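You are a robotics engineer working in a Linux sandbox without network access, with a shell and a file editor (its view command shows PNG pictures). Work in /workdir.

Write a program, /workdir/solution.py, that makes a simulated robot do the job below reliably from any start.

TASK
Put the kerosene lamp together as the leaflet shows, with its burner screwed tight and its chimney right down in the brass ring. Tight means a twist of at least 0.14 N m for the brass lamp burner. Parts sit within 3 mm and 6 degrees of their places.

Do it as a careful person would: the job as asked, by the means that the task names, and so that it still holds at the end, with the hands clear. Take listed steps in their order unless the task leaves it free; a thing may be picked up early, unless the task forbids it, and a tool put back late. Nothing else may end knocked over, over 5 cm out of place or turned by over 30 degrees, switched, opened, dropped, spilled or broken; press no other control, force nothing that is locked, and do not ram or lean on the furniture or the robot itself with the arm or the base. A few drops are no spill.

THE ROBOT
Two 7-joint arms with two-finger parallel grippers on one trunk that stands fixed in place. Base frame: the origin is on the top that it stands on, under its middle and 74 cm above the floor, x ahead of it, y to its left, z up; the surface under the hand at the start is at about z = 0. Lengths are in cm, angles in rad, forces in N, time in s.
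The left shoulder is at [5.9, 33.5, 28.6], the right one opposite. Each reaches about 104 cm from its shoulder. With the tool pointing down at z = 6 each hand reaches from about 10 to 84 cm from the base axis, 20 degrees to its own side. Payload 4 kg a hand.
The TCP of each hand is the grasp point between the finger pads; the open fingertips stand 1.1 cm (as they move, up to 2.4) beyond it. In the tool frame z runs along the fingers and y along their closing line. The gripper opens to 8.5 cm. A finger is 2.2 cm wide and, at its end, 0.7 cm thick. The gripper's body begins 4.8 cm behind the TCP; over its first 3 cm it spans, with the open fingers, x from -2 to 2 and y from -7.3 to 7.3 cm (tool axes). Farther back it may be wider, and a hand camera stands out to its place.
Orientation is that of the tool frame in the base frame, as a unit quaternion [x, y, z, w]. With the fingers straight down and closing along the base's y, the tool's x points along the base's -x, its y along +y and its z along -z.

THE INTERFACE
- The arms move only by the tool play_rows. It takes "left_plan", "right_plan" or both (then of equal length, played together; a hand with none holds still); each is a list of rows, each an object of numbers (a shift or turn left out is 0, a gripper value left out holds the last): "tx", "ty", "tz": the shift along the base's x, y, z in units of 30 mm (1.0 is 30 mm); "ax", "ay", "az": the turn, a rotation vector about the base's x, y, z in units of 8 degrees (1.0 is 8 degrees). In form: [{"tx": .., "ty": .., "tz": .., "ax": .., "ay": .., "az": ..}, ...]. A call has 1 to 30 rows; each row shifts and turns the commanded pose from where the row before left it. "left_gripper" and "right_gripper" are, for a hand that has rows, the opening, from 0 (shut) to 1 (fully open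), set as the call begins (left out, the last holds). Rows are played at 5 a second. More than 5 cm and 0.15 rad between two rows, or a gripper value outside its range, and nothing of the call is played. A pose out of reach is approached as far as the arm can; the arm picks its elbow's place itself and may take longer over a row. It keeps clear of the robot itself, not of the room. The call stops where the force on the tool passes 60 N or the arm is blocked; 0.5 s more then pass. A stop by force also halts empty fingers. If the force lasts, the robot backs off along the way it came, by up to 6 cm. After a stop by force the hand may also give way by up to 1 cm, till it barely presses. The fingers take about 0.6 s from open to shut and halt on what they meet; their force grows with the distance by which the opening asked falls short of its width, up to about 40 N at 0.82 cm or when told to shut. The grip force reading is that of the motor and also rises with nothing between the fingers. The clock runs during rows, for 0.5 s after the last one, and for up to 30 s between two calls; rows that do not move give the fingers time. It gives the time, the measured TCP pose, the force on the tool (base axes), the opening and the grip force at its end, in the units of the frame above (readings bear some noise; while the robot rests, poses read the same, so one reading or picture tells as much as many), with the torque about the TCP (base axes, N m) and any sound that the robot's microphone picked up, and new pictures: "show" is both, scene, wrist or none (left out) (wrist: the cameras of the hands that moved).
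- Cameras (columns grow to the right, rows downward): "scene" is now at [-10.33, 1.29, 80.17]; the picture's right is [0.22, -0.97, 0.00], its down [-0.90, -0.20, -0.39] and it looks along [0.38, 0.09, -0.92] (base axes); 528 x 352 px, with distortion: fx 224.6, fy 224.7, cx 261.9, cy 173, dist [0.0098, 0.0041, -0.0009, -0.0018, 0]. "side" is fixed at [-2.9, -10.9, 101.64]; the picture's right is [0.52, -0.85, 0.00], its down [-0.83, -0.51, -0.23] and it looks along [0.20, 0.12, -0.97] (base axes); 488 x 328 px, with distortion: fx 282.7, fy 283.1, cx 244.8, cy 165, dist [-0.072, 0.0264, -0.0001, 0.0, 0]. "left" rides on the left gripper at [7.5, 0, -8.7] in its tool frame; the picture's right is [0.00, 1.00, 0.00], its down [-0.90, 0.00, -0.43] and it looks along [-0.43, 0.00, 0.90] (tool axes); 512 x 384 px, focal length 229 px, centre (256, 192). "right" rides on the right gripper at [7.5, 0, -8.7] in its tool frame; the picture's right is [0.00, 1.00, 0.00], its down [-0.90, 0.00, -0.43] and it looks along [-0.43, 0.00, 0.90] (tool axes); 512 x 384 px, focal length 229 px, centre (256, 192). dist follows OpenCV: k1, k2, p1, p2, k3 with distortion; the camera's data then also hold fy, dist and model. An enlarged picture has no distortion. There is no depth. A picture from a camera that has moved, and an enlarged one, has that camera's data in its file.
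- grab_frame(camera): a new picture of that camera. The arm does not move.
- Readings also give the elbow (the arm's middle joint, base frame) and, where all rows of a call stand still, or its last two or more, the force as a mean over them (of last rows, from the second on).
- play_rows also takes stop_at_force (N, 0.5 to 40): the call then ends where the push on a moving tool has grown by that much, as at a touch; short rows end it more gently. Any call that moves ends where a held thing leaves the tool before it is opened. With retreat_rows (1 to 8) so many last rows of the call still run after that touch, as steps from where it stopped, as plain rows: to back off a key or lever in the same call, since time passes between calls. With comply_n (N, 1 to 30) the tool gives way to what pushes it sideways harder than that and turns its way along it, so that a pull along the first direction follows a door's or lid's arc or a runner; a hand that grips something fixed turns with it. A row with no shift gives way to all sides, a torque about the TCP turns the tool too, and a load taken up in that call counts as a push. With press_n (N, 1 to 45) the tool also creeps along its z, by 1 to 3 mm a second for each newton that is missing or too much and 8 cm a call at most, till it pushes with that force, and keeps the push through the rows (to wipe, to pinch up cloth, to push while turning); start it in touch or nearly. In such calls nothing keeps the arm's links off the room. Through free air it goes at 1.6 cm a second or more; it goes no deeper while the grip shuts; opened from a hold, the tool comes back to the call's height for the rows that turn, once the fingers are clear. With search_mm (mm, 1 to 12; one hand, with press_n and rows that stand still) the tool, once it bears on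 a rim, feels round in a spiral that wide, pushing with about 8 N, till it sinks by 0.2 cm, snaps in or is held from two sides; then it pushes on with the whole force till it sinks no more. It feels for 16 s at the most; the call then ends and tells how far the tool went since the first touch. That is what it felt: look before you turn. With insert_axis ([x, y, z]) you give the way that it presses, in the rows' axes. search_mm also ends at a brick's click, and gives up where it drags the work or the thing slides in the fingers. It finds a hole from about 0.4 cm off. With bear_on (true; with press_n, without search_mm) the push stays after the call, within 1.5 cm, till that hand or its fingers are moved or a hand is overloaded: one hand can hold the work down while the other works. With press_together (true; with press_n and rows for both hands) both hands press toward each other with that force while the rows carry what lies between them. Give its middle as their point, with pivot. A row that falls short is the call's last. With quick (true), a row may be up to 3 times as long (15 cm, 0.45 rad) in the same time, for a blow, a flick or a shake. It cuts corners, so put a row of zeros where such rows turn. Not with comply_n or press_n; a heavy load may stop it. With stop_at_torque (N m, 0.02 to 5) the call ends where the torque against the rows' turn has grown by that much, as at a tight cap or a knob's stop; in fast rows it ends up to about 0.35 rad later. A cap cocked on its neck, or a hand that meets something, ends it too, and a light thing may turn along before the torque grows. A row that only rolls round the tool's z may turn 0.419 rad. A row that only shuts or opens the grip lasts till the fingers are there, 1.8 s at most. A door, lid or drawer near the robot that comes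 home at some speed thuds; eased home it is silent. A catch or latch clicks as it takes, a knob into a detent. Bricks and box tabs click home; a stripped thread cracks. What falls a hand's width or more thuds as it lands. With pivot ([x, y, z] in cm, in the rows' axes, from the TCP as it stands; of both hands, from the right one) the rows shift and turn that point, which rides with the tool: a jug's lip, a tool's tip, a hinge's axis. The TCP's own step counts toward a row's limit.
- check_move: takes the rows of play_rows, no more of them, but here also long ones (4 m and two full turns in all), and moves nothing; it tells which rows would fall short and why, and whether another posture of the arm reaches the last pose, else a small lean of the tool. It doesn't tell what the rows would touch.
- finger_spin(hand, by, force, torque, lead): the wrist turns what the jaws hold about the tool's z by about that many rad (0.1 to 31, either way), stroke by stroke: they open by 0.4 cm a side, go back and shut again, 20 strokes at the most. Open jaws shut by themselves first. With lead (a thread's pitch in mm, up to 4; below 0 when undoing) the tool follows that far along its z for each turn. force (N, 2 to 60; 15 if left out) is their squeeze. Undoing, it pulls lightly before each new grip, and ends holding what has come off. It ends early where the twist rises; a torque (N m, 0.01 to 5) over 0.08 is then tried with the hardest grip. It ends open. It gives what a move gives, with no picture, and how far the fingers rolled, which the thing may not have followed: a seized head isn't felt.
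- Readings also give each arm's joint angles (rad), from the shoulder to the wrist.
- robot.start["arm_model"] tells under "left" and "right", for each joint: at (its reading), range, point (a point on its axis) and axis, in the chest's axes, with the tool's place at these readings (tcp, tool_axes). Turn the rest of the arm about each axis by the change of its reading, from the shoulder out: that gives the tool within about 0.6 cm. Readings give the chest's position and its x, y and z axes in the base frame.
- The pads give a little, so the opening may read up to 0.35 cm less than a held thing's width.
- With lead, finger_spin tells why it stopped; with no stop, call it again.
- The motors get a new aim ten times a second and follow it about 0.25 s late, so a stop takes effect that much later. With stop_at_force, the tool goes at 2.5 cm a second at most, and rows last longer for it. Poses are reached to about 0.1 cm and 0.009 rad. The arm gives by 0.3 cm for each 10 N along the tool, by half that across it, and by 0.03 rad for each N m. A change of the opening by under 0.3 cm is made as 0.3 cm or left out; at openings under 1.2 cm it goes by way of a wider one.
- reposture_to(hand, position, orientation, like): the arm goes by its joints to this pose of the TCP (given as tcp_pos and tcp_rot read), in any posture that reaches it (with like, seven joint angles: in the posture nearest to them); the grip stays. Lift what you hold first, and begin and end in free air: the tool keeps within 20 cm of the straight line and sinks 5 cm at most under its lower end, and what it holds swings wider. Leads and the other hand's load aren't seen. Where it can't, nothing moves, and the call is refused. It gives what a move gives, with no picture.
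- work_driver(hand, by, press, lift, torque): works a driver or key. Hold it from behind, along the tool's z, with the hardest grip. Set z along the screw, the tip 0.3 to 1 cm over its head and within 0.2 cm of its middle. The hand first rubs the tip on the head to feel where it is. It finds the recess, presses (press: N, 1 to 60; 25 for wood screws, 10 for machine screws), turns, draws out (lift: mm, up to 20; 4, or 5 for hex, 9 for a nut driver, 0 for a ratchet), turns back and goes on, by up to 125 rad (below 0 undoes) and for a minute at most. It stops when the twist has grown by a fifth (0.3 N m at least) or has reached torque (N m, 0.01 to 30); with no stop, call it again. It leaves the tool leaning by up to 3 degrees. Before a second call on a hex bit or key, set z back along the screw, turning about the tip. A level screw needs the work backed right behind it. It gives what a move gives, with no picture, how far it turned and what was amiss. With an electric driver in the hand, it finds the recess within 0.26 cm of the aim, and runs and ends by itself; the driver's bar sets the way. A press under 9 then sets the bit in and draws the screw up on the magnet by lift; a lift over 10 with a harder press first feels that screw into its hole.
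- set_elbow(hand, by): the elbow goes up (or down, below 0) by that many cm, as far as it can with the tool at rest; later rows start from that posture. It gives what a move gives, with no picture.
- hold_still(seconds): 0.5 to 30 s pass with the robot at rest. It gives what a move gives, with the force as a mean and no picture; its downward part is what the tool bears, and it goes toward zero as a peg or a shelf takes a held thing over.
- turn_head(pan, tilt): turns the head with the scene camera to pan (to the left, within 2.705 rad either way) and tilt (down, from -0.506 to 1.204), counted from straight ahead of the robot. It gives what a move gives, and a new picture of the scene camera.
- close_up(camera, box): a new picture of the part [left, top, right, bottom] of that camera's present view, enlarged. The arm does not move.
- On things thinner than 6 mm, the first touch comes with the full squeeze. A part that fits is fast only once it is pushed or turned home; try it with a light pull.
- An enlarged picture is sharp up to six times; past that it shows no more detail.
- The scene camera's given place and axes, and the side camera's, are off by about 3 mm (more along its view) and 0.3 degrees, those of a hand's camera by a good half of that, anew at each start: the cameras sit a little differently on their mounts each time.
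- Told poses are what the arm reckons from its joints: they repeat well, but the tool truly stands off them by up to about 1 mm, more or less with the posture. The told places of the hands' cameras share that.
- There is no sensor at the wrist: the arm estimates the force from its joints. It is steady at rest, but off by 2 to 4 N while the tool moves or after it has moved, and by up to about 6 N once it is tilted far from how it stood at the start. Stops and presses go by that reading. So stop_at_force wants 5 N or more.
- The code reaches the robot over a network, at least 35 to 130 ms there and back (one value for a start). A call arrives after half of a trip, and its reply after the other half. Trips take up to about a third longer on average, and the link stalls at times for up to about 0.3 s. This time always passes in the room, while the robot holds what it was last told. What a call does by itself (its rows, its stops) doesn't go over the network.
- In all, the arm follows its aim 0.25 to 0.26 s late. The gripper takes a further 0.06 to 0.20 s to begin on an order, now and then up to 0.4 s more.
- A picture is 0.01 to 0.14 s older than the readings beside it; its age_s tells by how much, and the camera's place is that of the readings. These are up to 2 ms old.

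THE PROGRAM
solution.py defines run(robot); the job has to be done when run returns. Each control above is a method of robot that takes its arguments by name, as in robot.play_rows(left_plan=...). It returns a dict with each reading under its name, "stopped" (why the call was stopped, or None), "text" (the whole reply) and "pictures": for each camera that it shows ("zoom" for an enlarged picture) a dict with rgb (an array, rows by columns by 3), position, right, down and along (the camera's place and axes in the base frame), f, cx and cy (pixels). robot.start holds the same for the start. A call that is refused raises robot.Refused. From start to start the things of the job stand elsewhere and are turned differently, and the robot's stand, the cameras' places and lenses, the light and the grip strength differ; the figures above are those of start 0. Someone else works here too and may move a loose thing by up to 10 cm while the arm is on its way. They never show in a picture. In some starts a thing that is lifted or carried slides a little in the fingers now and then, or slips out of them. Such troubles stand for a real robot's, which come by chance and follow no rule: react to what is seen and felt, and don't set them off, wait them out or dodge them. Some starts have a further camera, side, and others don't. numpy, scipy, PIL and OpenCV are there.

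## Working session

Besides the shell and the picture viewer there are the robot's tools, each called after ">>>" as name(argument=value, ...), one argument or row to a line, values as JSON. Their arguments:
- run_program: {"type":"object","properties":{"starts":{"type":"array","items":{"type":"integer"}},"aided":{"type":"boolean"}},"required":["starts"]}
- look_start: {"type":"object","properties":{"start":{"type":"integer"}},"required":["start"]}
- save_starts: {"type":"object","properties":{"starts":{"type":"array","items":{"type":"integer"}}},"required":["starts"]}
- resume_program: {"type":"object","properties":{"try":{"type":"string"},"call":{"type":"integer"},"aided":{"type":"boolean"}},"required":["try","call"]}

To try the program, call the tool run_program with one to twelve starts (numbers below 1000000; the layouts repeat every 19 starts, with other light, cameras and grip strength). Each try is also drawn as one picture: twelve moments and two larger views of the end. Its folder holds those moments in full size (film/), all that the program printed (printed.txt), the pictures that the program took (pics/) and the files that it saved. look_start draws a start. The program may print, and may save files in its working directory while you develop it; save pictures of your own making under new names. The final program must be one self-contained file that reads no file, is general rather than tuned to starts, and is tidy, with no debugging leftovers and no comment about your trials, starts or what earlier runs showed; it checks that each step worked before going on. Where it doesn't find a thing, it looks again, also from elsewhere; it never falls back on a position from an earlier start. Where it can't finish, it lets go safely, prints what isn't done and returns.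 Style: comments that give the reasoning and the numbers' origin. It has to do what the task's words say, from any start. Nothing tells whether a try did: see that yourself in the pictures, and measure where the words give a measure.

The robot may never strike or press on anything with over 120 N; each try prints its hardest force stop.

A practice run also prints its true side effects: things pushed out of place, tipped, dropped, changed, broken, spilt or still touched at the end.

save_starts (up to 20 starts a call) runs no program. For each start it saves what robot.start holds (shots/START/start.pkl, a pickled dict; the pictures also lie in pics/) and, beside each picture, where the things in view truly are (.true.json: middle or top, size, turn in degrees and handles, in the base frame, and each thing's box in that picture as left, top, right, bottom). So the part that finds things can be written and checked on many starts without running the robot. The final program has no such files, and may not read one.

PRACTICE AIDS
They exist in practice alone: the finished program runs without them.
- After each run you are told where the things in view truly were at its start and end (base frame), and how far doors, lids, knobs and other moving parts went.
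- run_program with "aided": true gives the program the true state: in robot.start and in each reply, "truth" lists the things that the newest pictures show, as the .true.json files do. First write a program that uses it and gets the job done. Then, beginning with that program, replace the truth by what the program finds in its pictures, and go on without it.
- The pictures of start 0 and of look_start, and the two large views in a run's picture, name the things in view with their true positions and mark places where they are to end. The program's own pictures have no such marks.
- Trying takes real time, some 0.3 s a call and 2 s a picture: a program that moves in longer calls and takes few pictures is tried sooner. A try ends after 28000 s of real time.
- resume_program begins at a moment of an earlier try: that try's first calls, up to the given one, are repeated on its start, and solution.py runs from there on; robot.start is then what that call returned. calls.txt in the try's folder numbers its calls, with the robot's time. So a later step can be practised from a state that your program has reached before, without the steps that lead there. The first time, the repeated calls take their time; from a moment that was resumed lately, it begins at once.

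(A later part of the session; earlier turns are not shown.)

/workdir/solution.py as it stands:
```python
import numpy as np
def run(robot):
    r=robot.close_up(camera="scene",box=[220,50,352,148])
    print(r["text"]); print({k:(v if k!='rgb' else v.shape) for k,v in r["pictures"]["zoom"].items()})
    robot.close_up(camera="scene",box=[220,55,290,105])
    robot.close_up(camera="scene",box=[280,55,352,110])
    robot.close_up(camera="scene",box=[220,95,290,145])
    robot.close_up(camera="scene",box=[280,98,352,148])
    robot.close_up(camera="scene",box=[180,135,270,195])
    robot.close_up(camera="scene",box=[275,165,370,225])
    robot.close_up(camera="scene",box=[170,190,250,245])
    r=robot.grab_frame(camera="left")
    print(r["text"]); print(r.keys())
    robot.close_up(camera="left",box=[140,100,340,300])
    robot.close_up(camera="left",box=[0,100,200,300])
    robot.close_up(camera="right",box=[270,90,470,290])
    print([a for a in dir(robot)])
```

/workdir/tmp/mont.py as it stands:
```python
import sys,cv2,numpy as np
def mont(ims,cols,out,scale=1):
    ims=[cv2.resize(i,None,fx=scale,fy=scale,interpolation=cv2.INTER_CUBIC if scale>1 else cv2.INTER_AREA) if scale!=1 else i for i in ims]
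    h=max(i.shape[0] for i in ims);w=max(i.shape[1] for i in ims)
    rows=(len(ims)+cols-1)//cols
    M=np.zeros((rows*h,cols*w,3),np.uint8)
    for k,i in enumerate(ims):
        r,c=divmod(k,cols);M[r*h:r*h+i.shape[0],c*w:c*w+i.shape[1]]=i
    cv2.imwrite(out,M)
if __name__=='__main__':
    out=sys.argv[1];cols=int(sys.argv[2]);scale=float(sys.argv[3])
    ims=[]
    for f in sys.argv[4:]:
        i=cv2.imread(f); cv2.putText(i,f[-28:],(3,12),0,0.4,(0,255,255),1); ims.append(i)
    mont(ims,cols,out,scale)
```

View /workdir/tmp/a.png

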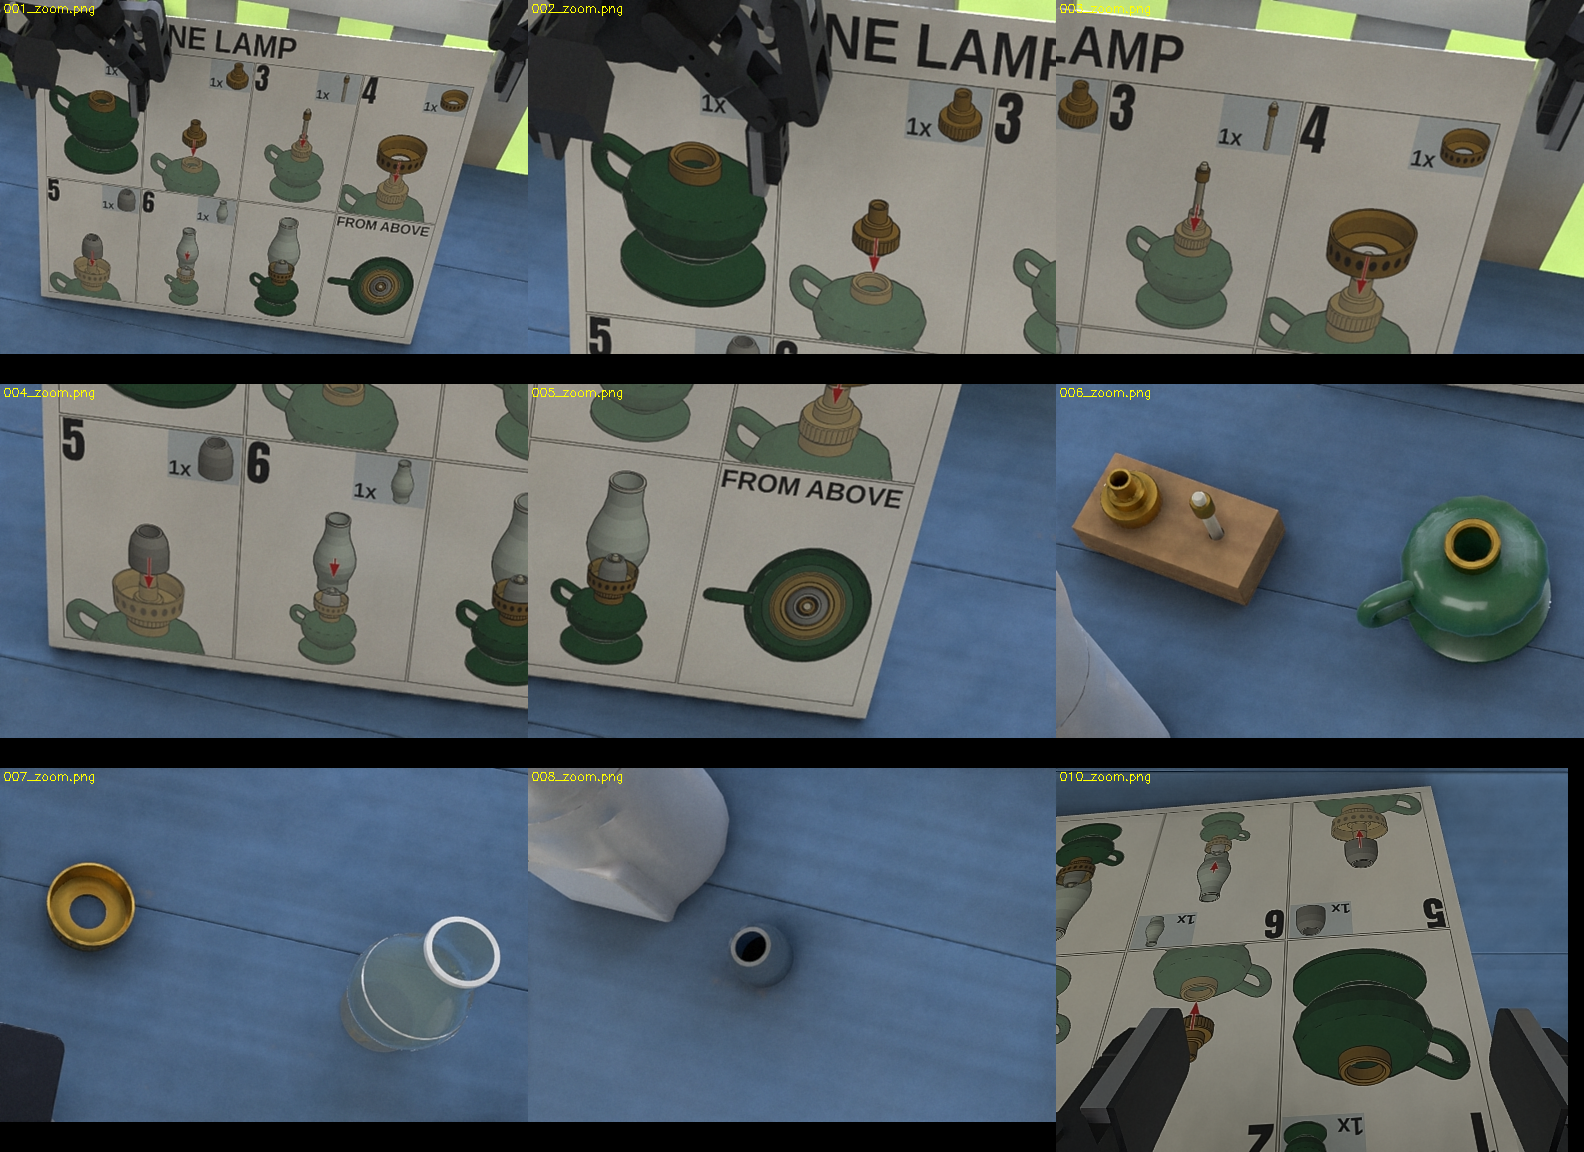

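```bash
cd /workdir; mkdir -p dev; cat > dev/base.py <<'E'
import numpy as np, cv2, math
from scipy.spatial.transform import Rotation as Rot
np.set_printoptions(precision=3,suppress=True,linewidth=200)
def unit(v): v=np.asarray(v,float); return v/np.linalg.norm(v)
def rv(v): return Rot.from_rotvec(v).as_matrix()
def tool_R(yaw,tilt=0.0,roll=0.0):
    """yaw: heading that the camera looks to; tilt: fingers point forward along the heading"""
    return rv([0,0,yaw])@rv([0,-tilt,0])@np.diag([-1.,1,-1])@rv([0,0,roll])
class Arm:
    def __init__(s,start,hand):
        m=start['arm_model'][hand]
        C=np.array(start['chest axes']).T; c=np.array(start['chest position'])
        s.at=np.array(m['at']); s.rng=np.array(m['range'])
        s.P=np.array(m['point'])@C.T+c; s.A=np.array([unit(a) for a in m['axis']])@C.T
        s.tcp=C@np.array(m['tcp'])+c; s.R=Rot.from_matrix(C@np.array(m['tool_axes']).T).as_matrix()
    def fk(s,q):
        R=np.eye(3);t=np.zeros(3);P=[];A=[]
        for i in range(7):
            p=R@s.P[i]+t;a=R@s.A[i];P.append(p);A.append(a)
            Q=rv(a*(q[i]-s.at[i]));R=Q@R;t=Q@(t-p)+p
        return R@s.tcp+t,R@s.R,np.array(P),np.array(A)
class Dev:
    def __init__(s,robot):
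        s.r=robot; s.last=dict(robot.start)
    def upd(s,r):
        s.last.update({k:v for k,v in r.items() if k!='pictures'}); return r
    def pose(s,h): return np.array(s.last[h+'_tcp_pos']),Rot.from_quat(s.last[h+'_tcp_rot']).as_matrix()
    def rows(s,d,w,step=4.0,astep=0.13,n=None):
        n=n or max(1,int(np.ceil(max(np.linalg.norm(d)/step,np.linalg.norm(w)/astep))))
        d=np.array(d)/n/3;w=np.array(w)/n/np.radians(8)
        return [dict(tx=d[0],ty=d[1],tz=d[2],ax=w[0],ay=w[1],az=w[2]) for _ in range(n)]
    def show(s,h,tag=''):
        L=s.last;p,R=s.pose(h)
        print(tag,h,'t',L['clock'],'p',p,'z',R[:,2],'x',R[:,0],'F',L[h+'_force'],'T',L[h+'_torque'],'gap',L[h+'_finger_gap'],L[h+'_grasp_force'],'q',L[h+'_joint angles'],'stop',L['stopped'])
    def play(s,h,rows,grip=None,**kw):
        for i in range(0,len(rows),30):
            a={h+'_plan':[{k:float(v) for k,v in x.items()} for x in rows[i:i+30]]}
            if grip is not None:a[h+'_gripper']=grip
            r=s.upd(s.r.play_rows(**a,**kw))
            if r['stopped']:break
        return r
    def move(s,h,p=None,R=None,step=4.0,astep=0.13,grip=None,tag='',**kw):
        p0,R0=s.pose(h)
        d=np.zeros(3) if p is None else np.array(p)-p0
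        w=np.zeros(3) if R is None else Rot.from_matrix(R@R0.T).as_rotvec()
        r=s.play(h,s.rows(d,w,step,astep),grip,**kw); s.show(h,tag); return r
    def by(s,h,d,**kw): return s.move(h,s.pose(h)[0]+d,**kw)
    def grip(s,h,g,n=4):
        r=s.play(h,[{'tx':0}]*n,g); s.show(h,'grip'); return r
    def repo(s,h,p,R,like=None):
        kw={} if like is None else {'like':[float(x) for x in like]}
        try:
            r=s.upd(s.r.reposture_to(hand=h,position=[float(x) for x in p],orientation=Rot.from_matrix(R).as_quat().tolist(),**kw)); s.show(h,'repo'); return r
        except s.r.Refused as e: print('refused',e)
    def zoom(s,cam,P,half):
        c=s.r.grab_frame(camera=cam)['pictures'][cam]
        return s.zoom_c(cam,c,P,half)
    def zoom_c(s,cam,c,P,half):
        v=np.array(P)-c['position'];z=v@c['along'];u=c['cx']+c['f']*(v@c['right'])/z;w=c['cy']+c['f']*(v@c['down'])/z
        H,W=c['rgb'].shape[:2]; hh=c['f']*half/z; hw=hh*W/H
        box=[max(0,u-hw),max(0,w-hh),min(W,u+hw),min(H,w+hh)]
        try: return s.r.close_up(camera=cam,box=[int(round(b)) for b in box])['pictures']['zoom']
        except s.r.Refused as e: print('refused',e,box)
def truth(r):
    return {t['name']:t for t in r.get('truth',[])}
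E
cat > dev/mk.sh <<'E'
#!/bin/bash
cat /workdir/dev/base.py "$@" > /workdir/solution.py
E
chmod +x dev/mk.sh
cat > dev/e1.py <<'E'
def run(robot):
    import os; print(os.getcwd())
    d=Dev(robot); print(robot.start.get('truth'))
    # start 5: base (22.3,-10.5) ring (25.9,-28.5) chimney (37.4,-30.6) dome (34.9,2.9) burner (24.2,29.9) wick (22.2,24.3)
    h='left'
    d.move(h,[22,10,30],tool_R(0))
    r=d.move(h,[22,8,20],tool_R(-np.pi/2,0.5)); print(r['text'])
    d.move(h,[20,2,12],tool_R(-np.pi/2,1.0))
    d.zoom(h,[21.7,-9,4],6)
    d.zoom(h,[21.7,-9,7.5],2.5)
    d.move(h,[24,6,14],tool_R(-0.3,1.0))
    d.move(h,[28,5,7],tool_R(-0.3,1.0))
    d.zoom(h,[34.9,2.9,1.6],2.5)
    d.move(h,[26,10,20],tool_R(0))
    d.move(h,[26,10,30],tool_R(0))
    h='right'
    d.move(h,[30,-45,40],tool_R(0))
    d.move(h,[22,-0,36],tool_R(1.2,0.5))
    d.move(h,[20,10,18],tool_R(1.2,1.0))
    d.move(h,[20,17,7],tool_R(1.2,1.1))
    d.zoom(h,[22.2,24.3,5.5],3.5)
    d.move(h,[28,20,8],tool_R(1.5,1.1))
    d.zoom(h,[24.2,29.9,4.4],3)
    d.zoom(h,[23.2,27,3.4],7)
E
dev/mk.sh dev/e1.py
```

```text
(no output)
```

>>> run_program(
  starts=[5],
  aided=true,
)

```text
start 5: the program ran to its end; ended at 26 s after 24 calls; force stops 0; side effects: none; picture: runs/003_start5/film.png
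truly, at the start (base frame, cm): green lamp base middle [22.3, -10.5, 4.1], turned -68.0 degrees; lamp wick middle [22.2, 24.3, 4.4], turned -109.0 degrees; brass chimney ring middle [25.9, -28.5, 1.0], turned 25.0 degrees; steel flame dome middle [34.9, 2.9, 1.6], turned 154.0 degrees; glass lamp chimney middle [37.4, -30.6, 7.0], turned 106.0 degrees; brass lamp burner middle [24.2, 29.9, 4.4], turned -109.0 degrees; leaflet middle [50.8, -1.7, 13.3], turned -94.0 degrees
truly, at the end (base frame, cm): green lamp base middle [22.3, -10.5, 4.1], turned -68.0 degrees; lamp wick middle [22.2, 24.3, 4.4], turned -109.0 degrees; brass chimney ring middle [25.9, -28.5, 1.0], turned 25.0 degrees; steel flame dome middle [34.9, 2.9, 1.6], turned 154.0 degrees; glass lamp chimney middle [37.4, -30.6, 7.0], turned 106.0 degrees; brass lamp burner middle [24.2, 29.9, 4.4], turned -109.0 degrees; wooden parts holder middle [23.2, 27.1, 1.5], turned -109.0 degrees; leaflet middle [50.8, -1.7, 13.3], turned -94.0 degrees
56.12, 36.71]
right_tcp_rot: [0.0, 1.0, -0.001, 0.001]
right_force: [-0.1, 0.3, 0.2]
right_torque: [-0.04, -0.02, 0.0]
right_finger_gap: 8.53
right_grasp_force: 0.1
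right_joint angles: [-0.298, 0.222, 0.405, 1.424, -0.087, 1.51, -2.442]
right_elbow: [14.89, -36.4, 69.6]
left joints allow a turn about the tool's z of: [0.873, -6.283]
chest position: [0.01, 0.02, 28.58]
chest axes: [[1.0, 0.0, 0.0], [0.0, 1.0, 0.0], [0.0, 0.0, 1.0]]
head pan, tilt: [0.026, 1.101]
 left t 6.7 p [21.75  7.39 19.26] z [-0.002 -0.513 -0.859] x [-0.002  0.859 -0.513] F [-0.2, 0.0, 0.8] T [-0.1, 0.07, 0.07] gap 8.53 0.3 q [2.354, -0.637, 1.26, 2.525, 0.819, 0.449, 3.019] stop None
 left t 7.8 p [21.76  7.39 19.26] z [-0.001 -0.514 -0.858] x [-0.002  0.858 -0.514] F [-0.2, 0.0, 0.9] T [-0.09, 0.07, 0.05] gap 8.53 0.0 q [2.354, -0.637, 1.26, 2.525, 0.819, 0.449, 3.019] stop None
 left t 8.6 p [21.76  7.39 19.27] z [-0.002 -0.513 -0.859] x [-0.002  0.859 -0.513] F [-0.3, -0.1, 0.8] T [-0.09, 0.06, 0.07] gap 8.53 0.1 q [2.354, -0.637, 1.26, 2.525, 0.819, 0.449, 3.019] stop None
 left t 11.9 p [26.08 10.02 19.96] z [ 0.006  0.004 -1.   ] x [-1.    -0.002 -0.006] F [-0.4, 0.5, -1.1] T [-0.2, -0.2, 0.01] gap 8.53 0.0 q [2.941, -0.272, 1.934, 2.126, 0.326, 0.941, 1.95] stop None
 left t 13.1 p [26.    9.88 30.1 ] z [ 0.004 -0.002 -1.   ] x [-1.    -0.    -0.004] F [0.3, 1.0, -1.1] T [-0.27, 0.01, -0.18] gap 8.53 0.1 q [2.412, -0.159, 1.424, 1.897, 0.168, 1.269, 2.101] stop None
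 right t 14.7 p [ 29.94 -44.97  39.99] z [ 0.002 -0.004 -1.   ] x [-1.    -0.    -0.002] F [0.5, 0.4, -0.1] T [0.14, -0.14, -0.11] gap 8.53 0.0 q [-0.14, -0.127, 0.276, 1.674, 0.037, 1.587, -2.728] stop None
 right t 18.4 p [22.15 -0.1  36.14] z [ 0.167  0.446 -0.88 ] x [-0.319 -0.82  -0.476] F [-0.5, 0.1, 1.1] T [-0.06, -0.08, -0.25] gap 8.53 0.1 q [0.319, -0.241, -0.536, 1.97, -0.354, 0.929, -2.663] stop None
 right t 23.6 p [20.39  8.01 22.1 ] z [ 0.281  0.72  -0.634] x [-0.23  -0.591 -0.773] F [3.3, -0.7, 1.4] T [0.05, 0.2, 0.2] gap 8.53 0.1 q [-0.819, -0.627, -1.513, 2.529, -2.053, 0.878, -1.159] stop None
 right t 24.5 p [20.47  8.78 21.24] z [ 0.281  0.725 -0.629] x [-0.231 -0.586 -0.777] F [2.5, -1.9, 2.1] T [0.01, 0.14, 0.3] gap 8.53 0.1 q [-0.864, -0.724, -1.515, 2.531, -2.07, 0.981, -1.189] stop None
 right t 25.6 p [21.04  9.74 20.13] z [ 0.27   0.739 -0.617] x [-0.214 -0.579 -0.787] F [2.2, -2.1, 2.1] T [-0.02, 0.26, 0.26] gap 8.53 0.2 q [-0.958, -0.838, -1.522, 2.531, -2.091, 1.145, -1.183] stop None
```

```bash
cd /workdir; cut -c1-330 runs/003_start5/printed.txt | head -24; cat runs/003_start5/calls.txt | head -5
```

```text
/workdir/runs/003_start5
[{'name': 'green lamp base', 'centre': [22.3, -10.5, 4.1], 'size': [13.0, 9.6, 8.2], 'yaw': -68.0, 'tilt': 0, 'foot_top_z': [0.0, 8.2]}, {'name': 'lamp wick', 'centre': [22.2, 24.3, 4.4], 'size': [1.4, 1.4, 7.6], 'yaw': -109.0, 'tilt': 0, 'foot_top_z': [0.6, 8.2]}, {'name': 'brass chimney ring', 'centre': [25.9, -28.5, 1.0], 'si
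 left t 2.2 p [21.95 10.02 29.97] z [ 0.004 -0.002 -1.   ] x [-1.     0.002 -0.004] F [-0.5, -0.5, -0.3] T [0.03, -0.17, 0.0] gap 8.53 0.1 q [0.881, -0.047, -0.075, 1.93, -0.002, 1.253, 2.185] stop None
 left t 5.8 p [22.02  7.94 19.99] z [-0.006 -0.477 -0.879] x [-0.     0.879 -0.477] F [0.1, 0.8, 0.7] T [-0.28, -0.04, 0.17] gap 8.53 0.1 q [2.344, -0.641, 1.213, 2.48, 0.735, 0.545, 3.077] stop None
clock: 5.8
left_tcp_pos: [22.02, 7.94, 19.99]
left_tcp_rot: [0.686, 0.685, -0.176, 0.172]
left_force: [0.1, 0.8, 0.7]
left_torque: [-0.28, -0.04, 0.17]
left_finger_gap: 8.53
left_grasp_force: 0.1
left_joint angles: [2.344, -0.641, 1.213, 2.48, 0.735, 0.545, 3.077]
left_elbow: [23.89, 50.01, 62.71]
right_tcp_pos: [39.41, -56.12, 36.71]
right_tcp_rot: [0.0, 1.0, -0.001, 0.001]
right_force: [-0.1, 0.3, 0.2]
right_torque: [-0.04, -0.02, 0.0]
right_finger_gap: 8.53
right_grasp_force: 0.1
right_joint angles: [-0.298, 0.222, 0.405, 1.424, -0.087, 1.51, -2.442]
right_elbow: [14.89, -36.4, 69.6]
left joints allow a turn about the tool's z of: [0.873, -6.283]
chest position: [0.01, 0.02, 28.58]
chest axes: [[1.0, 0.0, 0.0], [0.0, 1.0, 0.0], [0.0, 0.0, 1.0]]
1 2.2 s play_rows
2 5.8 s play_rows
3 6.7 s play_rows
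4 6.8 s grab_frame
5 6.8 s close_up
```

View /workdir/runs/003_start5/film.png

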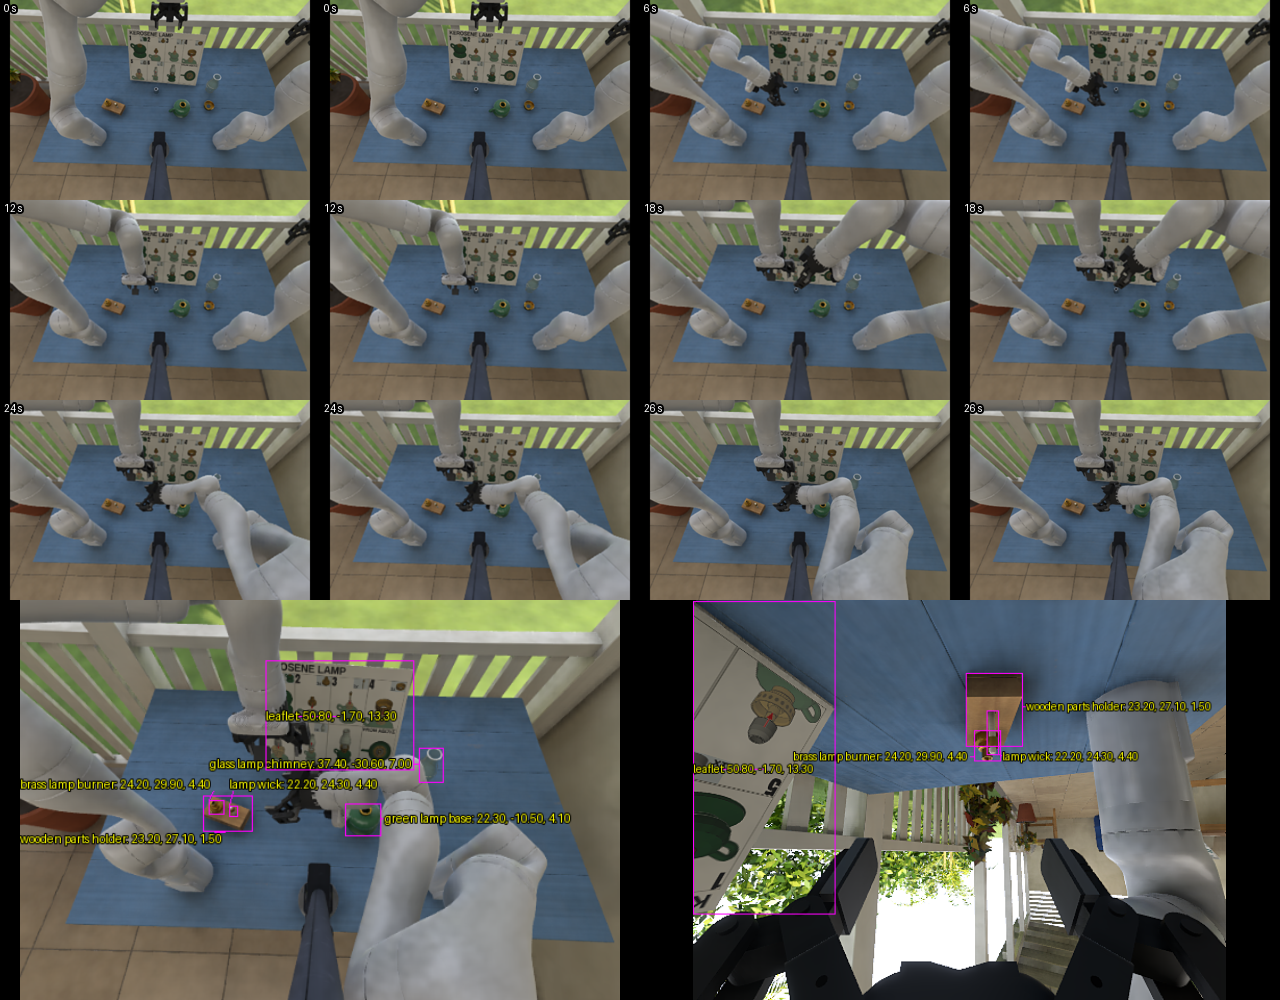

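```bash
cd /workdir; python3 - <<'E'
import pickle,sys
sys.path.insert(0,'dev')
from base import *
for i in (0,7):
  s=pickle.load(open(f'shots/{i}/start.pkl','rb'))
  for h in ('left','right'):
    a=Arm(s,h); p,R,P,A=a.fk(np.zeros(7)); print(h,p,R.ravel()); print(np.c_[P,A])
s=pickle.load(open(f'shots/5/start.pkl','rb'))
a=Arm(s,'left');print(a.fk([2.344, -0.641, 1.213, 2.48, 0.735, 0.545, 3.077])[:2])
a=Arm(s,'right');print(a.fk([-0.958, -0.838, -1.522, 2.531, -2.091, 1.145, -1.183])[:2])
E
```

```text
left [  5.978  32.85  133.033] [-1.  0.  0. -0. -1. -0.  0. -0.  1.]
[[  5.987  32.992  15.74    0.      0.     -1.   ]
 [  5.991  33.53   28.57   -0.      1.      0.   ]
 [  5.986  34.166  49.607  -0.      0.      1.   ]
 [  5.981  33.528  70.645  -0.      1.     -0.   ]
 [  5.98   32.895  91.488   0.     -0.      1.   ]
 [  5.982  32.875 102.083  -0.      1.      0.   ]
 [  5.98   32.851 118.823   0.     -0.      1.   ]]
right [  6.015 -32.867 133.041] [-1.  0. -0. -0. -1.  0. -0.  0.  1.]
[[  6.013 -33.008  15.74    0.      0.      1.   ]
 [  6.011 -33.544  28.57   -0.      1.      0.   ]
 [  6.015 -34.181  49.616   0.     -0.     -1.   ]
 [  6.006 -33.539  70.651  -0.      1.     -0.   ]
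 [  6.009 -32.901  91.495  -0.     -0.     -1.   ]
 [  6.011 -32.879 102.091  -0.      1.     -0.   ]
 [  6.013 -32.869 118.831   0.     -0.     -1.   ]]
left [  5.987  32.889 133.04 ] [-1.     0.001 -0.    -0.001 -1.    -0.    -0.    -0.     1.   ]
[[  5.987  33.012  15.74    0.      0.     -1.   ]
 [  5.991  33.553  28.57   -0.      1.      0.   ]
 [  5.981  34.192  49.616  -0.      0.      1.   ]
 [  5.984  33.552  70.651  -0.      1.     -0.   ]
 [  5.987  32.915  91.498  -0.      0.      1.   ]
 [  5.987  32.901 102.09   -0.001   1.      0.   ]
 [  5.989  32.884 118.83   -0.     -0.      1.   ]]
right [  6.001 -32.852 133.032] [-1.     0.001  0.    -0.001 -1.    -0.     0.    -0.     1.   ]
[[  6.013 -32.988  15.74    0.      0.      1.   ]
 [  6.015 -33.524  28.57   -0.      1.      0.   ]
 [  6.012 -34.168  49.615   0.     -0.     -1.   ]
 [  6.013 -33.524  70.645  -0.001   1.      0.   ]
 [  6.009 -32.891  91.492   0.     -0.     -1.   ]
 [  6.007 -32.875 102.082  -0.001   1.     -0.   ]
 [  6.004 -32.851 118.832  -0.      0.     -1.   ]]
(array([22.029,  7.919, 19.991]), array([[-0.001,  1.   , -0.006],
       [ 0.878, -0.002, -0.478],
       [-0.478, -0.005, -0.878]]))
(array([21.064,  9.765, 20.139]), array([[-0.213, -0.939,  0.27 ],
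       [-0.579,  0.344,  0.739],
       [-0.787,  0.002, -0.617]]))
```

```bash
cd /workdir; cat >> dev/base.py <<'E'
def ik_seed(arm,p,R,flip=1):
    t0,R0,P0,A0=arm.fk(np.zeros(7))
    sg=np.array([A0[0,2],A0[1,1],A0[2,2],A0[3,1],A0[4,2],A0[5,1],A0[6,2]]).round()
    S=np.array([P0[0,0],P0[0,1],P0[1,2]]);Lu=P0[3,2]-P0[1,2];Lf=P0[5,2]-P0[3,2];Lt=t0[2]-P0[5,2]
    W=np.array(p)-Lt*R[:,2]-S;D=np.linalg.norm(W)
    c4=(D*D-Lu*Lu-Lf*Lf)/(2*Lu*Lf)
    if abs(c4)>1:return None
    t4=np.arccos(c4);t1=np.arctan2(W[1],W[0])
    t2=np.arccos(W[2]/D)-np.arctan2(Lf*np.sin(t4),Lu+Lf*c4)
    M=(rv([0,0,t1])@rv([0,t2+t4,0])).T@R@R0.T
    t6=np.arccos(np.clip(M[2,2],-1,1));t5=np.arctan2(M[1,2],M[0,2]);t7=np.arctan2(M[2,1],-M[2,0])
    if abs(t5)>np.pi/2+0.6 or flip<0: t5+=np.pi;t7+=np.pi;t6=-t6
    q=np.array([t1,t2,0,t4,t5,t6,t7])*sg
    q=(q+np.pi)%(2*np.pi)-np.pi
    if (q<arm.rng[:,0]+.03).any() or (q>arm.rng[:,1]-.03).any():return None
    return q
def go(d,h,p,R):
    a=Arm(d.r.start if 'arm_model' in d.r.start else d.start0,h);q=ik_seed(a,p,R)
    print('go',h,np.array(p),'like',q)
    if q is None: return None
    return d.repo(h,p,R,q)
E
cat > dev/e2.py <<'E'
def run(robot):
    d=Dev(robot); T=truth(robot.start)
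    down=tool_R(0)
    go(d,'left',[35,35,40],down)
    h='right'
    r=d.upd(robot.turn_head(pan=0,tilt=0.9)); cam=r['pictures']['scene']
    def shoot(P,half):
        c=robot.grab_frame(camera='scene')['pictures']['scene']; print('shoot',P); d.zoom_c('scene',c,P,half)
    def show(h,half,off):
        C=cam['position']; P=C+cam['along']*30
        # tool square to the line of sight, the fingers' gap facing the camera
        z=-cam['right']*(1 if h=='right' else -1); x=-cam['along']; R=np.c_[x,np.cross(z,x),z]
        for Rt in (R@rv([0,0,np.pi]),):
            if go(d,h,P,Rt) is None: continue
            shoot(P+Rt[:,2]*off,half)
            d.move(h,R=rv(Rt[:,1]*0.7)@Rt)
            shoot(P+d.pose(h)[1][:,2]*off,half)
    for name,zg,half,off in (('brass chimney ring',2.0,3.5,1),('glass lamp chimney',12.8,8.5,6)):
        c=np.array(T[name]['centre']); R=tool_R(0) if 'glass' in name else tool_R(1.2)
        go(d,h,[c[0],c[1],34],R); d.move(h,[c[0],c[1],zg+6],R)
        d.zoom(h,c,half+1)
        d.move(h,[c[0],c[1],zg],R,step=1.5); d.grip(h,0.0)
        d.move(h,[c[0],c[1],zg+6],R,show='wrist')
        d.move(h,[c[0],c[1],36],R)
        show(h,half,off)
        go(d,h,[c[0],c[1],36],R); d.move(h,[c[0],c[1],zg+2],R); d.move(h,[c[0],c[1],zg],R,step=.7); d.grip(h,1.0); d.move(h,[c[0],c[1],34],R)
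E
cat > dev/t.py <<'E'
import pickle,sys
sys.path.insert(0,'dev')
from base import *
s=pickle.load(open(f'shots/5/start.pkl','rb'))
for h in ('left','right'):
    a=Arm(s,h)
    for p,R in (([35,0,30],tool_R(0)),([35,0,5],tool_R(1,.4))):
        q=ik_seed(a,p,R);print(q,a.fk(q)[0],Rot.from_matrix(a.fk(q)[1]@R.T).magnitude())
C=np.array([-8.5,0,82]);al=np.array([np.cos(.9),0,-np.sin(.9)]);P=C+al*30
a=Arm(s,'right');z=np.array([0,1.,0])
for x in(al,-al):
    R=np.c_[x,np.cross(z,x),z];print(P,ik_seed(a,P,R),ik_seed(a,P+al*8,R))
E
python3 dev/t.py
```

```text
[ 0.85   0.324  0.     1.488 -0.     1.33   2.291] [34.899 -0.084 30.001] 0.0002378146266902096
[1.091 0.78  0.    1.71  0.443 0.909 0.731] [34.879 -0.046  4.993] 0.000170075186177742
[ 0.85   0.324  0.     1.488 -0.     1.329  2.292] [34.901  0.091 30.004] 0.0002516216391335381
[ 0.793  0.584  0.     2.272  0.642 -0.134  2.695] [34.897  0.08   4.995] 0.0001935019276238327
[10.148  0.    58.5  ] [ 0.456 -0.688  0.     2.341 -1.611  1.116 -0.808] [ 0.219 -0.464  0.     2.495 -1.669  1.375 -0.429]
[10.148  0.    58.5  ] [ 0.456 -0.688  0.     2.341 -1.611  1.116  2.333] [ 0.219 -0.464  0.     2.495 -1.67   1.375  2.712]
```

```bash
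cd /workdir; cat > dev/e2.py <<'E'
def run(robot):
    d=Dev(robot); T=truth(robot.start)
    down=tool_R(0)
    go(d,'left',[35,50,40],down)
    h='right'
    r=d.upd(robot.turn_head(pan=0,tilt=0.9)); cam=r['pictures']['scene']
    def shoot(P,half):
        c=robot.grab_frame(camera='scene')['pictures']['scene']; print('shoot',P); d.zoom_c('scene',c,P,half)
    def show(h,half,off):
        C=cam['position']; P=C+cam['along']*32+[0,-off,0]
        z=-cam['right']; x=cam['along']; Rt=np.c_[x,np.cross(z,x),z]
        if go(d,h,P,Rt) is None: return
        shoot(P+Rt[:,2]*off,half)
        d.move(h,R=rv(Rt[:,1]*-0.6)@Rt)
        shoot(P+d.pose(h)[1][:,2]*off,half)
    for name,zg,half,off,yaw in (('brass chimney ring',2.3,3.5,1.3,0),('steel flame dome',3.9,2.5,2.3,0),('glass lamp chimney',14,6,7,0),('lamp wick',9.3,4,4.9,1.57),('brass lamp burner',5.5,2.8,1,1.57)):
        c=np.array(T[name]['centre']); R=tool_R(yaw)
        go(d,h,[c[0],c[1],34],R); d.move(h,[c[0],c[1],zg+6],R,grip=0.7 if 'ring' not in name else 1)
        d.zoom(h,c,half+1)
        d.move(h,[c[0],c[1],zg],R,step=1.5); d.grip(h,0.0)
        d.move(h,[c[0],c[1],zg+4],R,step=1.5,show='wrist')
        d.move(h,[c[0],c[1],36],R)
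        show(h,half,off)
        go(d,h,[c[0],c[1],36],R); d.move(h,[c[0],c[1],zg+4],R); d.move(h,[c[0],c[1],zg],R,step=.7,stop_at_force=8); d.grip(h,0.9); d.move(h,[c[0],c[1],34],R)
E
dev/mk.sh dev/e2.py
```

```text
(no output)
```

>>> run_program(
  starts=[18],
  aided=true,
)

```text
start 18: the program ran to its end; ended at 194 s after 85 calls; force stops 0; side effects: none; picture: runs/004_start18/film.png
truly, at the start (base frame, cm): green lamp base middle [25.5, 14.0, 4.1], turned -99.0 degrees; lamp wick middle [12.7, 15.5, 4.4], turned -93.0 degrees; brass chimney ring middle [21.9, 1.2, 1.0], turned -2.0 degrees; steel flame dome middle [30.8, -10.2, 1.6], turned -153.0 degrees; glass lamp chimney middle [30.4, -27.3, 7.0], turned 155.0 degrees; brass lamp burner middle [13.0, 21.5, 4.4], turned -93.0 degrees; leaflet middle [51.4, -3.4, 13.3], turned -98.0 degrees
truly, at the end (base frame, cm): green lamp base middle [25.5, 14.0, 4.1], turned -99.0 degrees; lamp wick middle [12.6, 15.6, 4.4], turned -103.0 degrees; brass chimney ring middle [22.0, 1.2, 1.0], turned -9.0 degrees; steel flame dome middle [30.7, -10.1, 1.6], turned -157.0 degrees; glass lamp chimney middle [30.3, -27.3, 7.0], turned 155.0 degrees; brass lamp burner middle [12.8, 21.7, 4.4], turned -105.0 degrees; wooden parts holder middle [12.8, 18.6, 1.5], turned -93.0 degrees
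  ] x [-0.006 -1.    -0.003] F [-0.9, 1.0, 0.4] T [0.0, -0.12, -0.04] gap 6.0 0.1 q [1.557, 0.744, 0.208, 1.407, -0.168, 1.004, -2.889] stop None
 right t 162.0 p [12.89 21.43  5.41] z [-0.003 -0.    -1.   ] x [ 0.001 -1.    -0.   ] F [0.1, 0.0, 0.0] T [-0.27, 0.08, -0.16] gap 6.0 0.0 q [1.587, 0.838, 0.257, 1.461, -0.25, 0.874, -2.822] stop None
grip right t 163.7 p [12.93 21.4   5.45] z [-0.001  0.001 -1.   ] x [ 0.003 -1.    -0.001] F [0.0, -0.5, -0.2] T [-0.05, 0.07, 0.15] gap 3.8 27.2 q [1.587, 0.836, 0.257, 1.461, -0.248, 0.874, -2.822] stop None
 right t 164.9 p [13.04 21.57  9.53] z [-0.001  0.001 -1.   ] x [ 0.001 -1.    -0.001] F [-0.8, 0.1, -1.2] T [-0.09, -0.26, -0.02] gap 3.8 26.8 q [1.595, 0.778, 0.274, 1.426, -0.234, 0.967, -2.834] stop None
 right t 166.8 p [12.91 21.44 35.98] z [-0.    -0.006 -1.   ] x [-0.007 -1.     0.006] F [-0.5, -0.3, -1.9] T [-0.14, -0.04, -0.03] gap 3.76 26.5 q [1.581, 0.606, 0.323, 0.862, -0.182, 1.702, -2.915] stop None
go right [11.39  -1.029 56.879] like [ 0.188 -0.653  0.     2.388 -1.602  1.384 -0.735]
repo right t 175.0 p [11.39 -1.04 56.87] z [ 0.003  1.    -0.003] x [ 0.62  -0.004 -0.785] F [2.0, 0.5, -0.6] T [-0.21, -0.12, 0.24] gap 3.76 27.0 q [0.195, -0.654, 0.005, 2.386, -1.595, 1.379, -0.74] stop None
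shoot [11.39  -0.029 56.879]
 right t 176.4 p [11.39 -1.04 56.86] z [-0.166  0.964  0.21 ] x [ 0.593  0.268 -0.759] F [1.1, 1.5, 0.0] T [-0.46, -0.44, 0.06] gap 3.76 26.9 q [0.096, -0.379, -0.058, 2.532, -1.756, 1.714, -0.319] stop None
shoot [11.224 -0.066 57.089]
go right [13.  21.5 36. ] like [ 1.443  0.599  0.     0.857 -0.     1.686 -3.015]
refused it found no way there; nothing moved
 right t 179.5 p [12.63 15.11 22.81] z [ 0.086  0.489 -0.868] x [ 0.201 -0.862 -0.466] F [1.0, 0.1, 0.3] T [-0.28, 0.03, 0.2] gap 3.72 26.4 q [-0.745, -0.871, -1.398, 2.021, -1.349, 1.164, -1.625] stop None
 right t 189.3 p [12.88 21.58  5.6 ] z [-0.004 -0.007 -1.   ] x [-0.006 -1.     0.007] F [0.4, 0.5, -0.7] T [-0.27, 0.04, 0.09] gap 3.68 27.0 q [-1.4, -0.916, -2.508, 1.422, -0.592, 1.005, -2.546] stop None
grip right t 191.1 p [12.87 21.6   5.61] z [-0.004 -0.007 -1.   ] x [-0.003 -1.     0.007] F [0.6, 0.1, -0.1] T [-0.16, 0.07, 0.04] gap 7.6 0.1 q [-1.4, -0.916, -2.508, 1.421, -0.592, 1.007, -2.546] stop None
 right t 194.0 p [13.06 21.52 33.9 ] z [-0.001  0.001 -1.   ] x [-0.006 -1.    -0.001] F [-2.1, 0.9, -0.9] T [-0.22, -0.26, 0.19] gap 7.6 0.1 q [-1.426, -0.667, -2.393, 0.916, -0.44, 1.689, -2.716] stop None
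```

```bash
cd /workdir; grep -E "grip|refus" runs/004_start18/printed.txt | sed -E 's/ z \[.*gap/ gap/' | cut -c1-120; cd runs/004_start18/pics; ls | grep png | tr '\n' ' '; Z=($(ls *zoom*.png)); python3 /workdir/tmp/mont.py /workdir/tmp/a.png 3 1 ${Z[@]:0:9};  python3 /workdir/tmp/mont.py /workdir/tmp/b.png 3 1 ${Z[@]:9:6}
```

```text
grip right t 26.3 p [21.89  1.16  2.29] gap 5.72 26.9 q [1.11, 0.648, -0.031, 2.094, 0.049, 0.4, 1.958] stop None
grip right t 58.3 p [21.92  1.15  2.4 ] gap 7.72 0.2 q [1.094, 0.644, -0.047, 2.094, 0.065, 0.4, 1.95] stop None
grip right t 67.6 p [ 30.83 -10.23   3.92] gap 3.08 27.2 q [0.744, 0.562, 0.007, 2.21, -0.01, 0.372, 2.414] stop None
grip right t 102.5 p [ 30.76 -10.16   4.11] gap 7.64 0.0 q [0.712, 0.557, -0.037, 2.21, 0.045, 0.375, 2.361] stop None
grip right t 111.6 p [ 30.36 -27.3   14.03] gap 3.8 27.1 q [0.248, 0.148, 0.021, 2.354, 0.0, 0.637, 2.911] stop None
grip right t 120.7 p [ 30.37 -27.27  14.02] gap 7.64 0.1 q [0.237, 0.154, 0.012, 2.347, 0.0, 0.648, 2.911] stop None
grip right t 144.9 p [12.71 15.44  9.29] gap 1.36 26.3 q [1.566, 0.668, 0.218, 1.662, -0.19, 0.834, -2.831] stop None
grip right t 155.1 p [12.67 15.52  9.35] gap 7.72 0.0 q [1.585, 0.67, 0.243, 1.662, -0.206, 0.838, -2.82] stop None
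grip right t 163.7 p [12.93 21.4   5.45] gap 3.8 27.2 q [1.587, 0.836, 0.257, 1.461, -0.248, 0.874, -2.822] stop None
refused it found no way there; nothing moved
grip right t 191.1 p [12.87 21.6   5.61] gap 7.6 0.1 q [-1.4, -0.916, -2.508, 1.421, -0.592, 1.007, -2.546] stop None
000_left.png 000_right.png 000_scene.png 000_side.png 003_scene.png 007_right.png 008_zoom.png 011_right.png 016_scene.png 017_zoom.png 019_scene.png 020_zoom.png 031_right.png 032_zoom.png 035_right.png 040_scene.png 041_zoom.png 043_scene.png 044_zoom.png 055_right.png 056_zoom.png 059_right.png 071_right.png 072_zoom.png 075_right.png 086_right.png 087_zoom.png 090_right.png 094_scene.png 095_zoom.png 097_scene.png 098_zoom.png 
```

View /workdir/tmp/a.png

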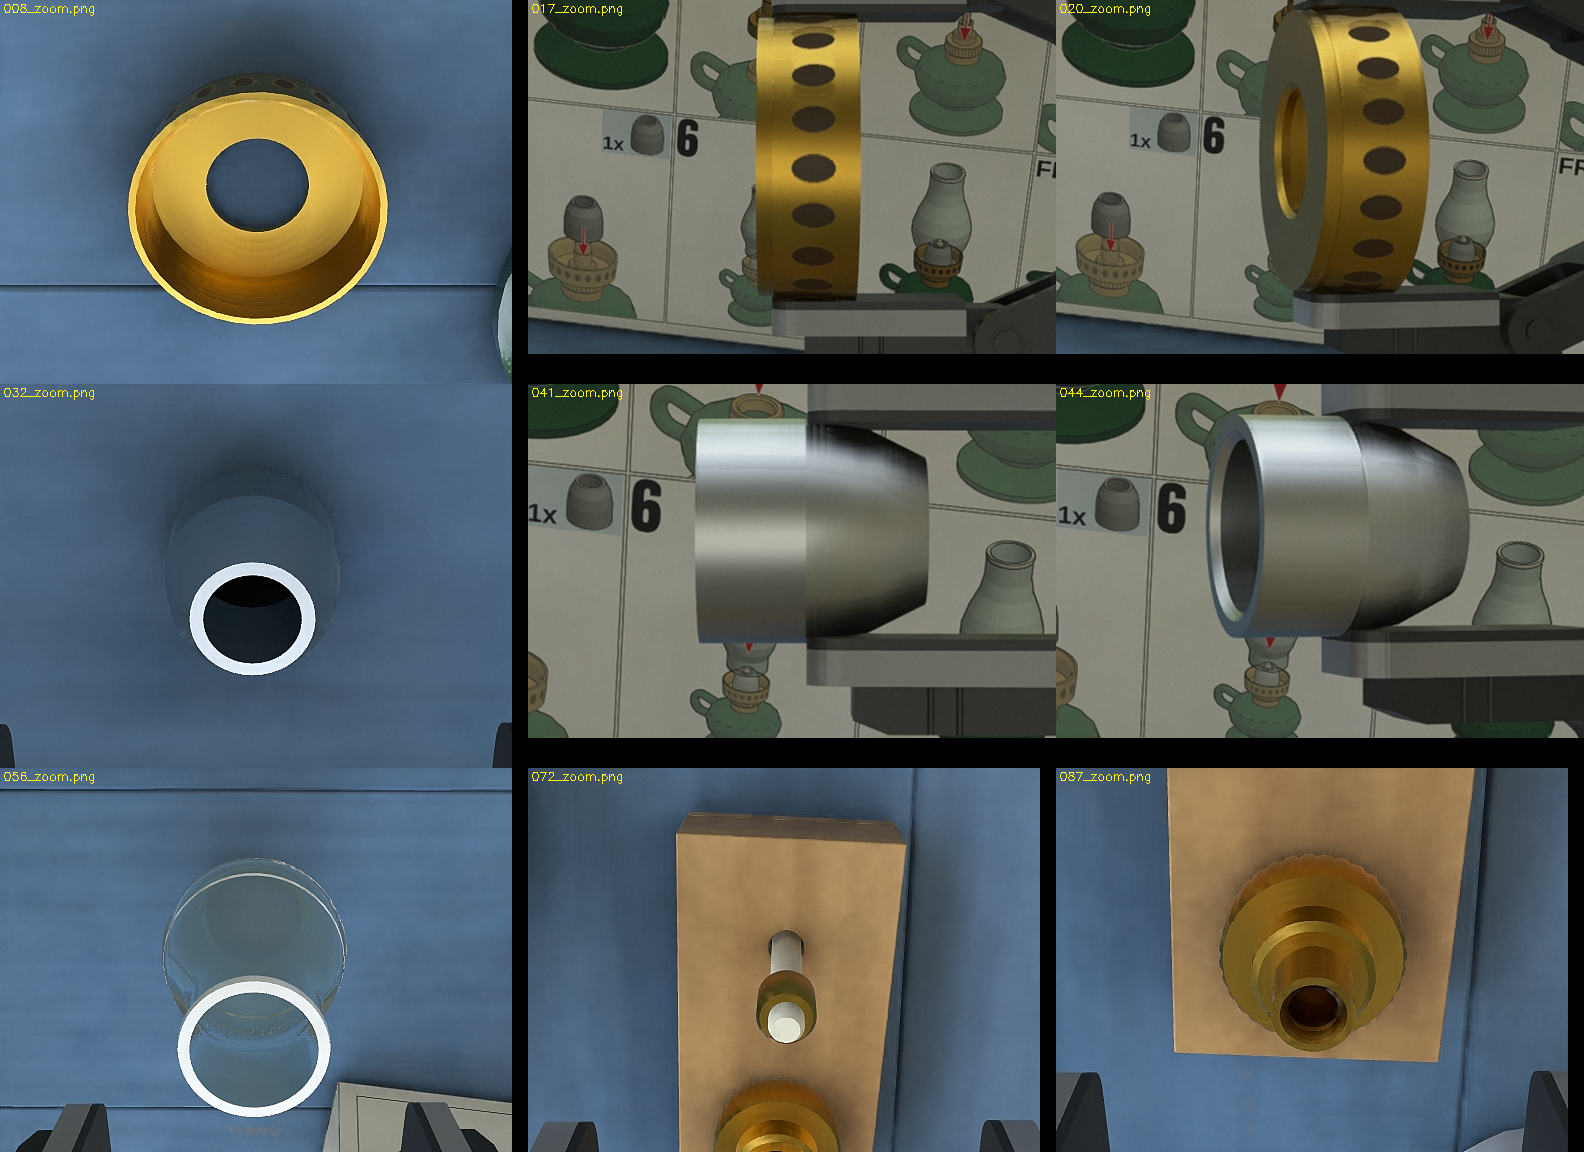

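View /workdir/tmp/b.png

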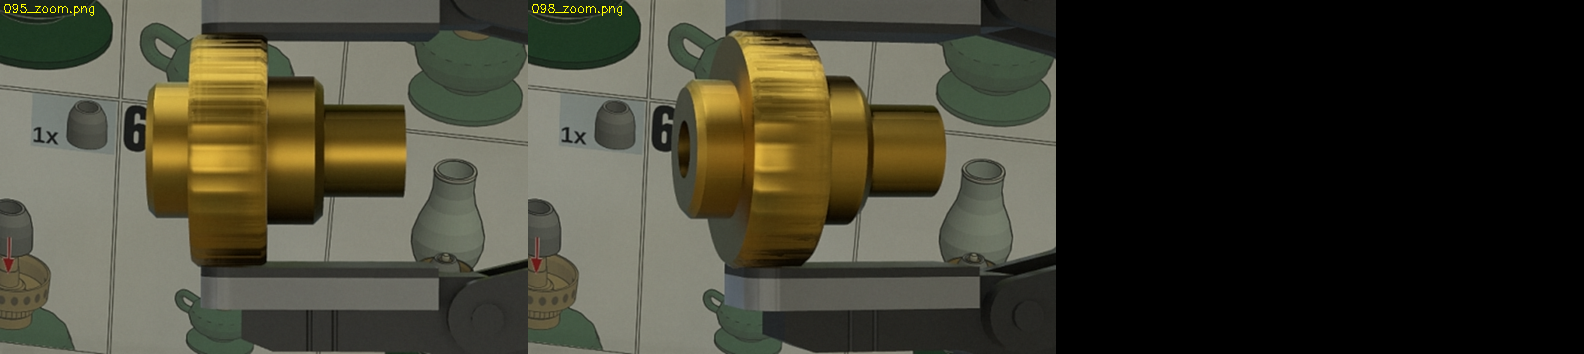

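```bash
cd /workdir/runs/004_start18/pics; python3 /workdir/tmp/mont.py /workdir/tmp/a.png 3 1 011_right.png 035_right.png 059_right.png 075_right.png 090_right.png 094_scene.png; cat 095_zoom.json; echo; cat 041_zoom.json; echo; cat 017_zoom.json; grep -A1 -B1 "^shoot" ../printed.txt | cut -c1-110 | head -20
```

```text
{"position": [-8.46, -0.01, 81.98], "right": [-0.0009, -1.0, 0.0], "down": [-0.7843, 0.0007, -0.6204], "along": [0.6204, -0.0005, -0.7843], "f": 1986.7, "cx": 262.9, "cy": 176.7, "age_s": 0.042}
{"position": [-8.46, -0.01, 81.98], "right": [-0.0009, -1.0, 0.0], "down": [-0.7843, 0.0007, -0.6204], "along": [0.6204, -0.0005, -0.7843], "f": 2270.6, "cx": 262.9, "cy": 177.0, "age_s": 0.019}
{"position": [-8.46, -0.01, 81.98], "right": [-0.0008, -1.0, 0.0], "down": [-0.7843, 0.0007, -0.6204], "along": [0.6204, -0.0005, -0.7843], "f": 1621.6, "cx": 262.9, "cy": 177.0, "age_s": 0.024}repo right t 40.2 p [11.38 -1.33 56.87] z [-0.003  1.    -0.   ] x [ 0.621  0.002 -0.784] F [2.1, 0.2, 0.3] T 
shoot [11.391 -0.029 56.879]
 right t 41.6 p [11.43 -1.36 56.9 ] z [-0.164  0.965  0.206] x [ 0.595  0.264 -0.76 ] F [1.6, 1.4, 0.3] T [-0.
shoot [11.176 -0.075 57.147]
go right [21.9  1.2 36. ] like [1.136 0.154 0.    1.52  0.    1.468 2.006]
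--
repo right t 82.2 p [11.42 -2.3  56.85] z [ 0.001  1.    -0.002] x [ 0.62  -0.002 -0.785] F [1.3, 1.5, -1.7] T
shoot [11.392 -0.029 56.879]
 right t 84.2 p [11.41 -2.34 56.98] z [-0.184  0.956  0.229] x [ 0.592  0.294 -0.751] F [0.8, 1.8, 0.4] T [-0.
shoot [10.966 -0.131 57.406]
go right [ 30.8 -10.2  36. ] like [0.744 0.058 0.    1.629 0.    1.455 2.398]
--
repo right t 175.0 p [11.39 -1.04 56.87] z [ 0.003  1.    -0.003] x [ 0.62  -0.004 -0.785] F [2.0, 0.5, -0.6] 
shoot [11.39  -0.029 56.879]
 right t 176.4 p [11.39 -1.04 56.86] z [-0.166  0.964  0.21 ] x [ 0.593  0.268 -0.759] F [1.1, 1.5, 0.0] T [-0
shoot [11.224 -0.066 57.089]
go right [13.  21.5 36. ] like [ 1.443  0.599  0.     0.857 -0.     1.686 -3.015]
```

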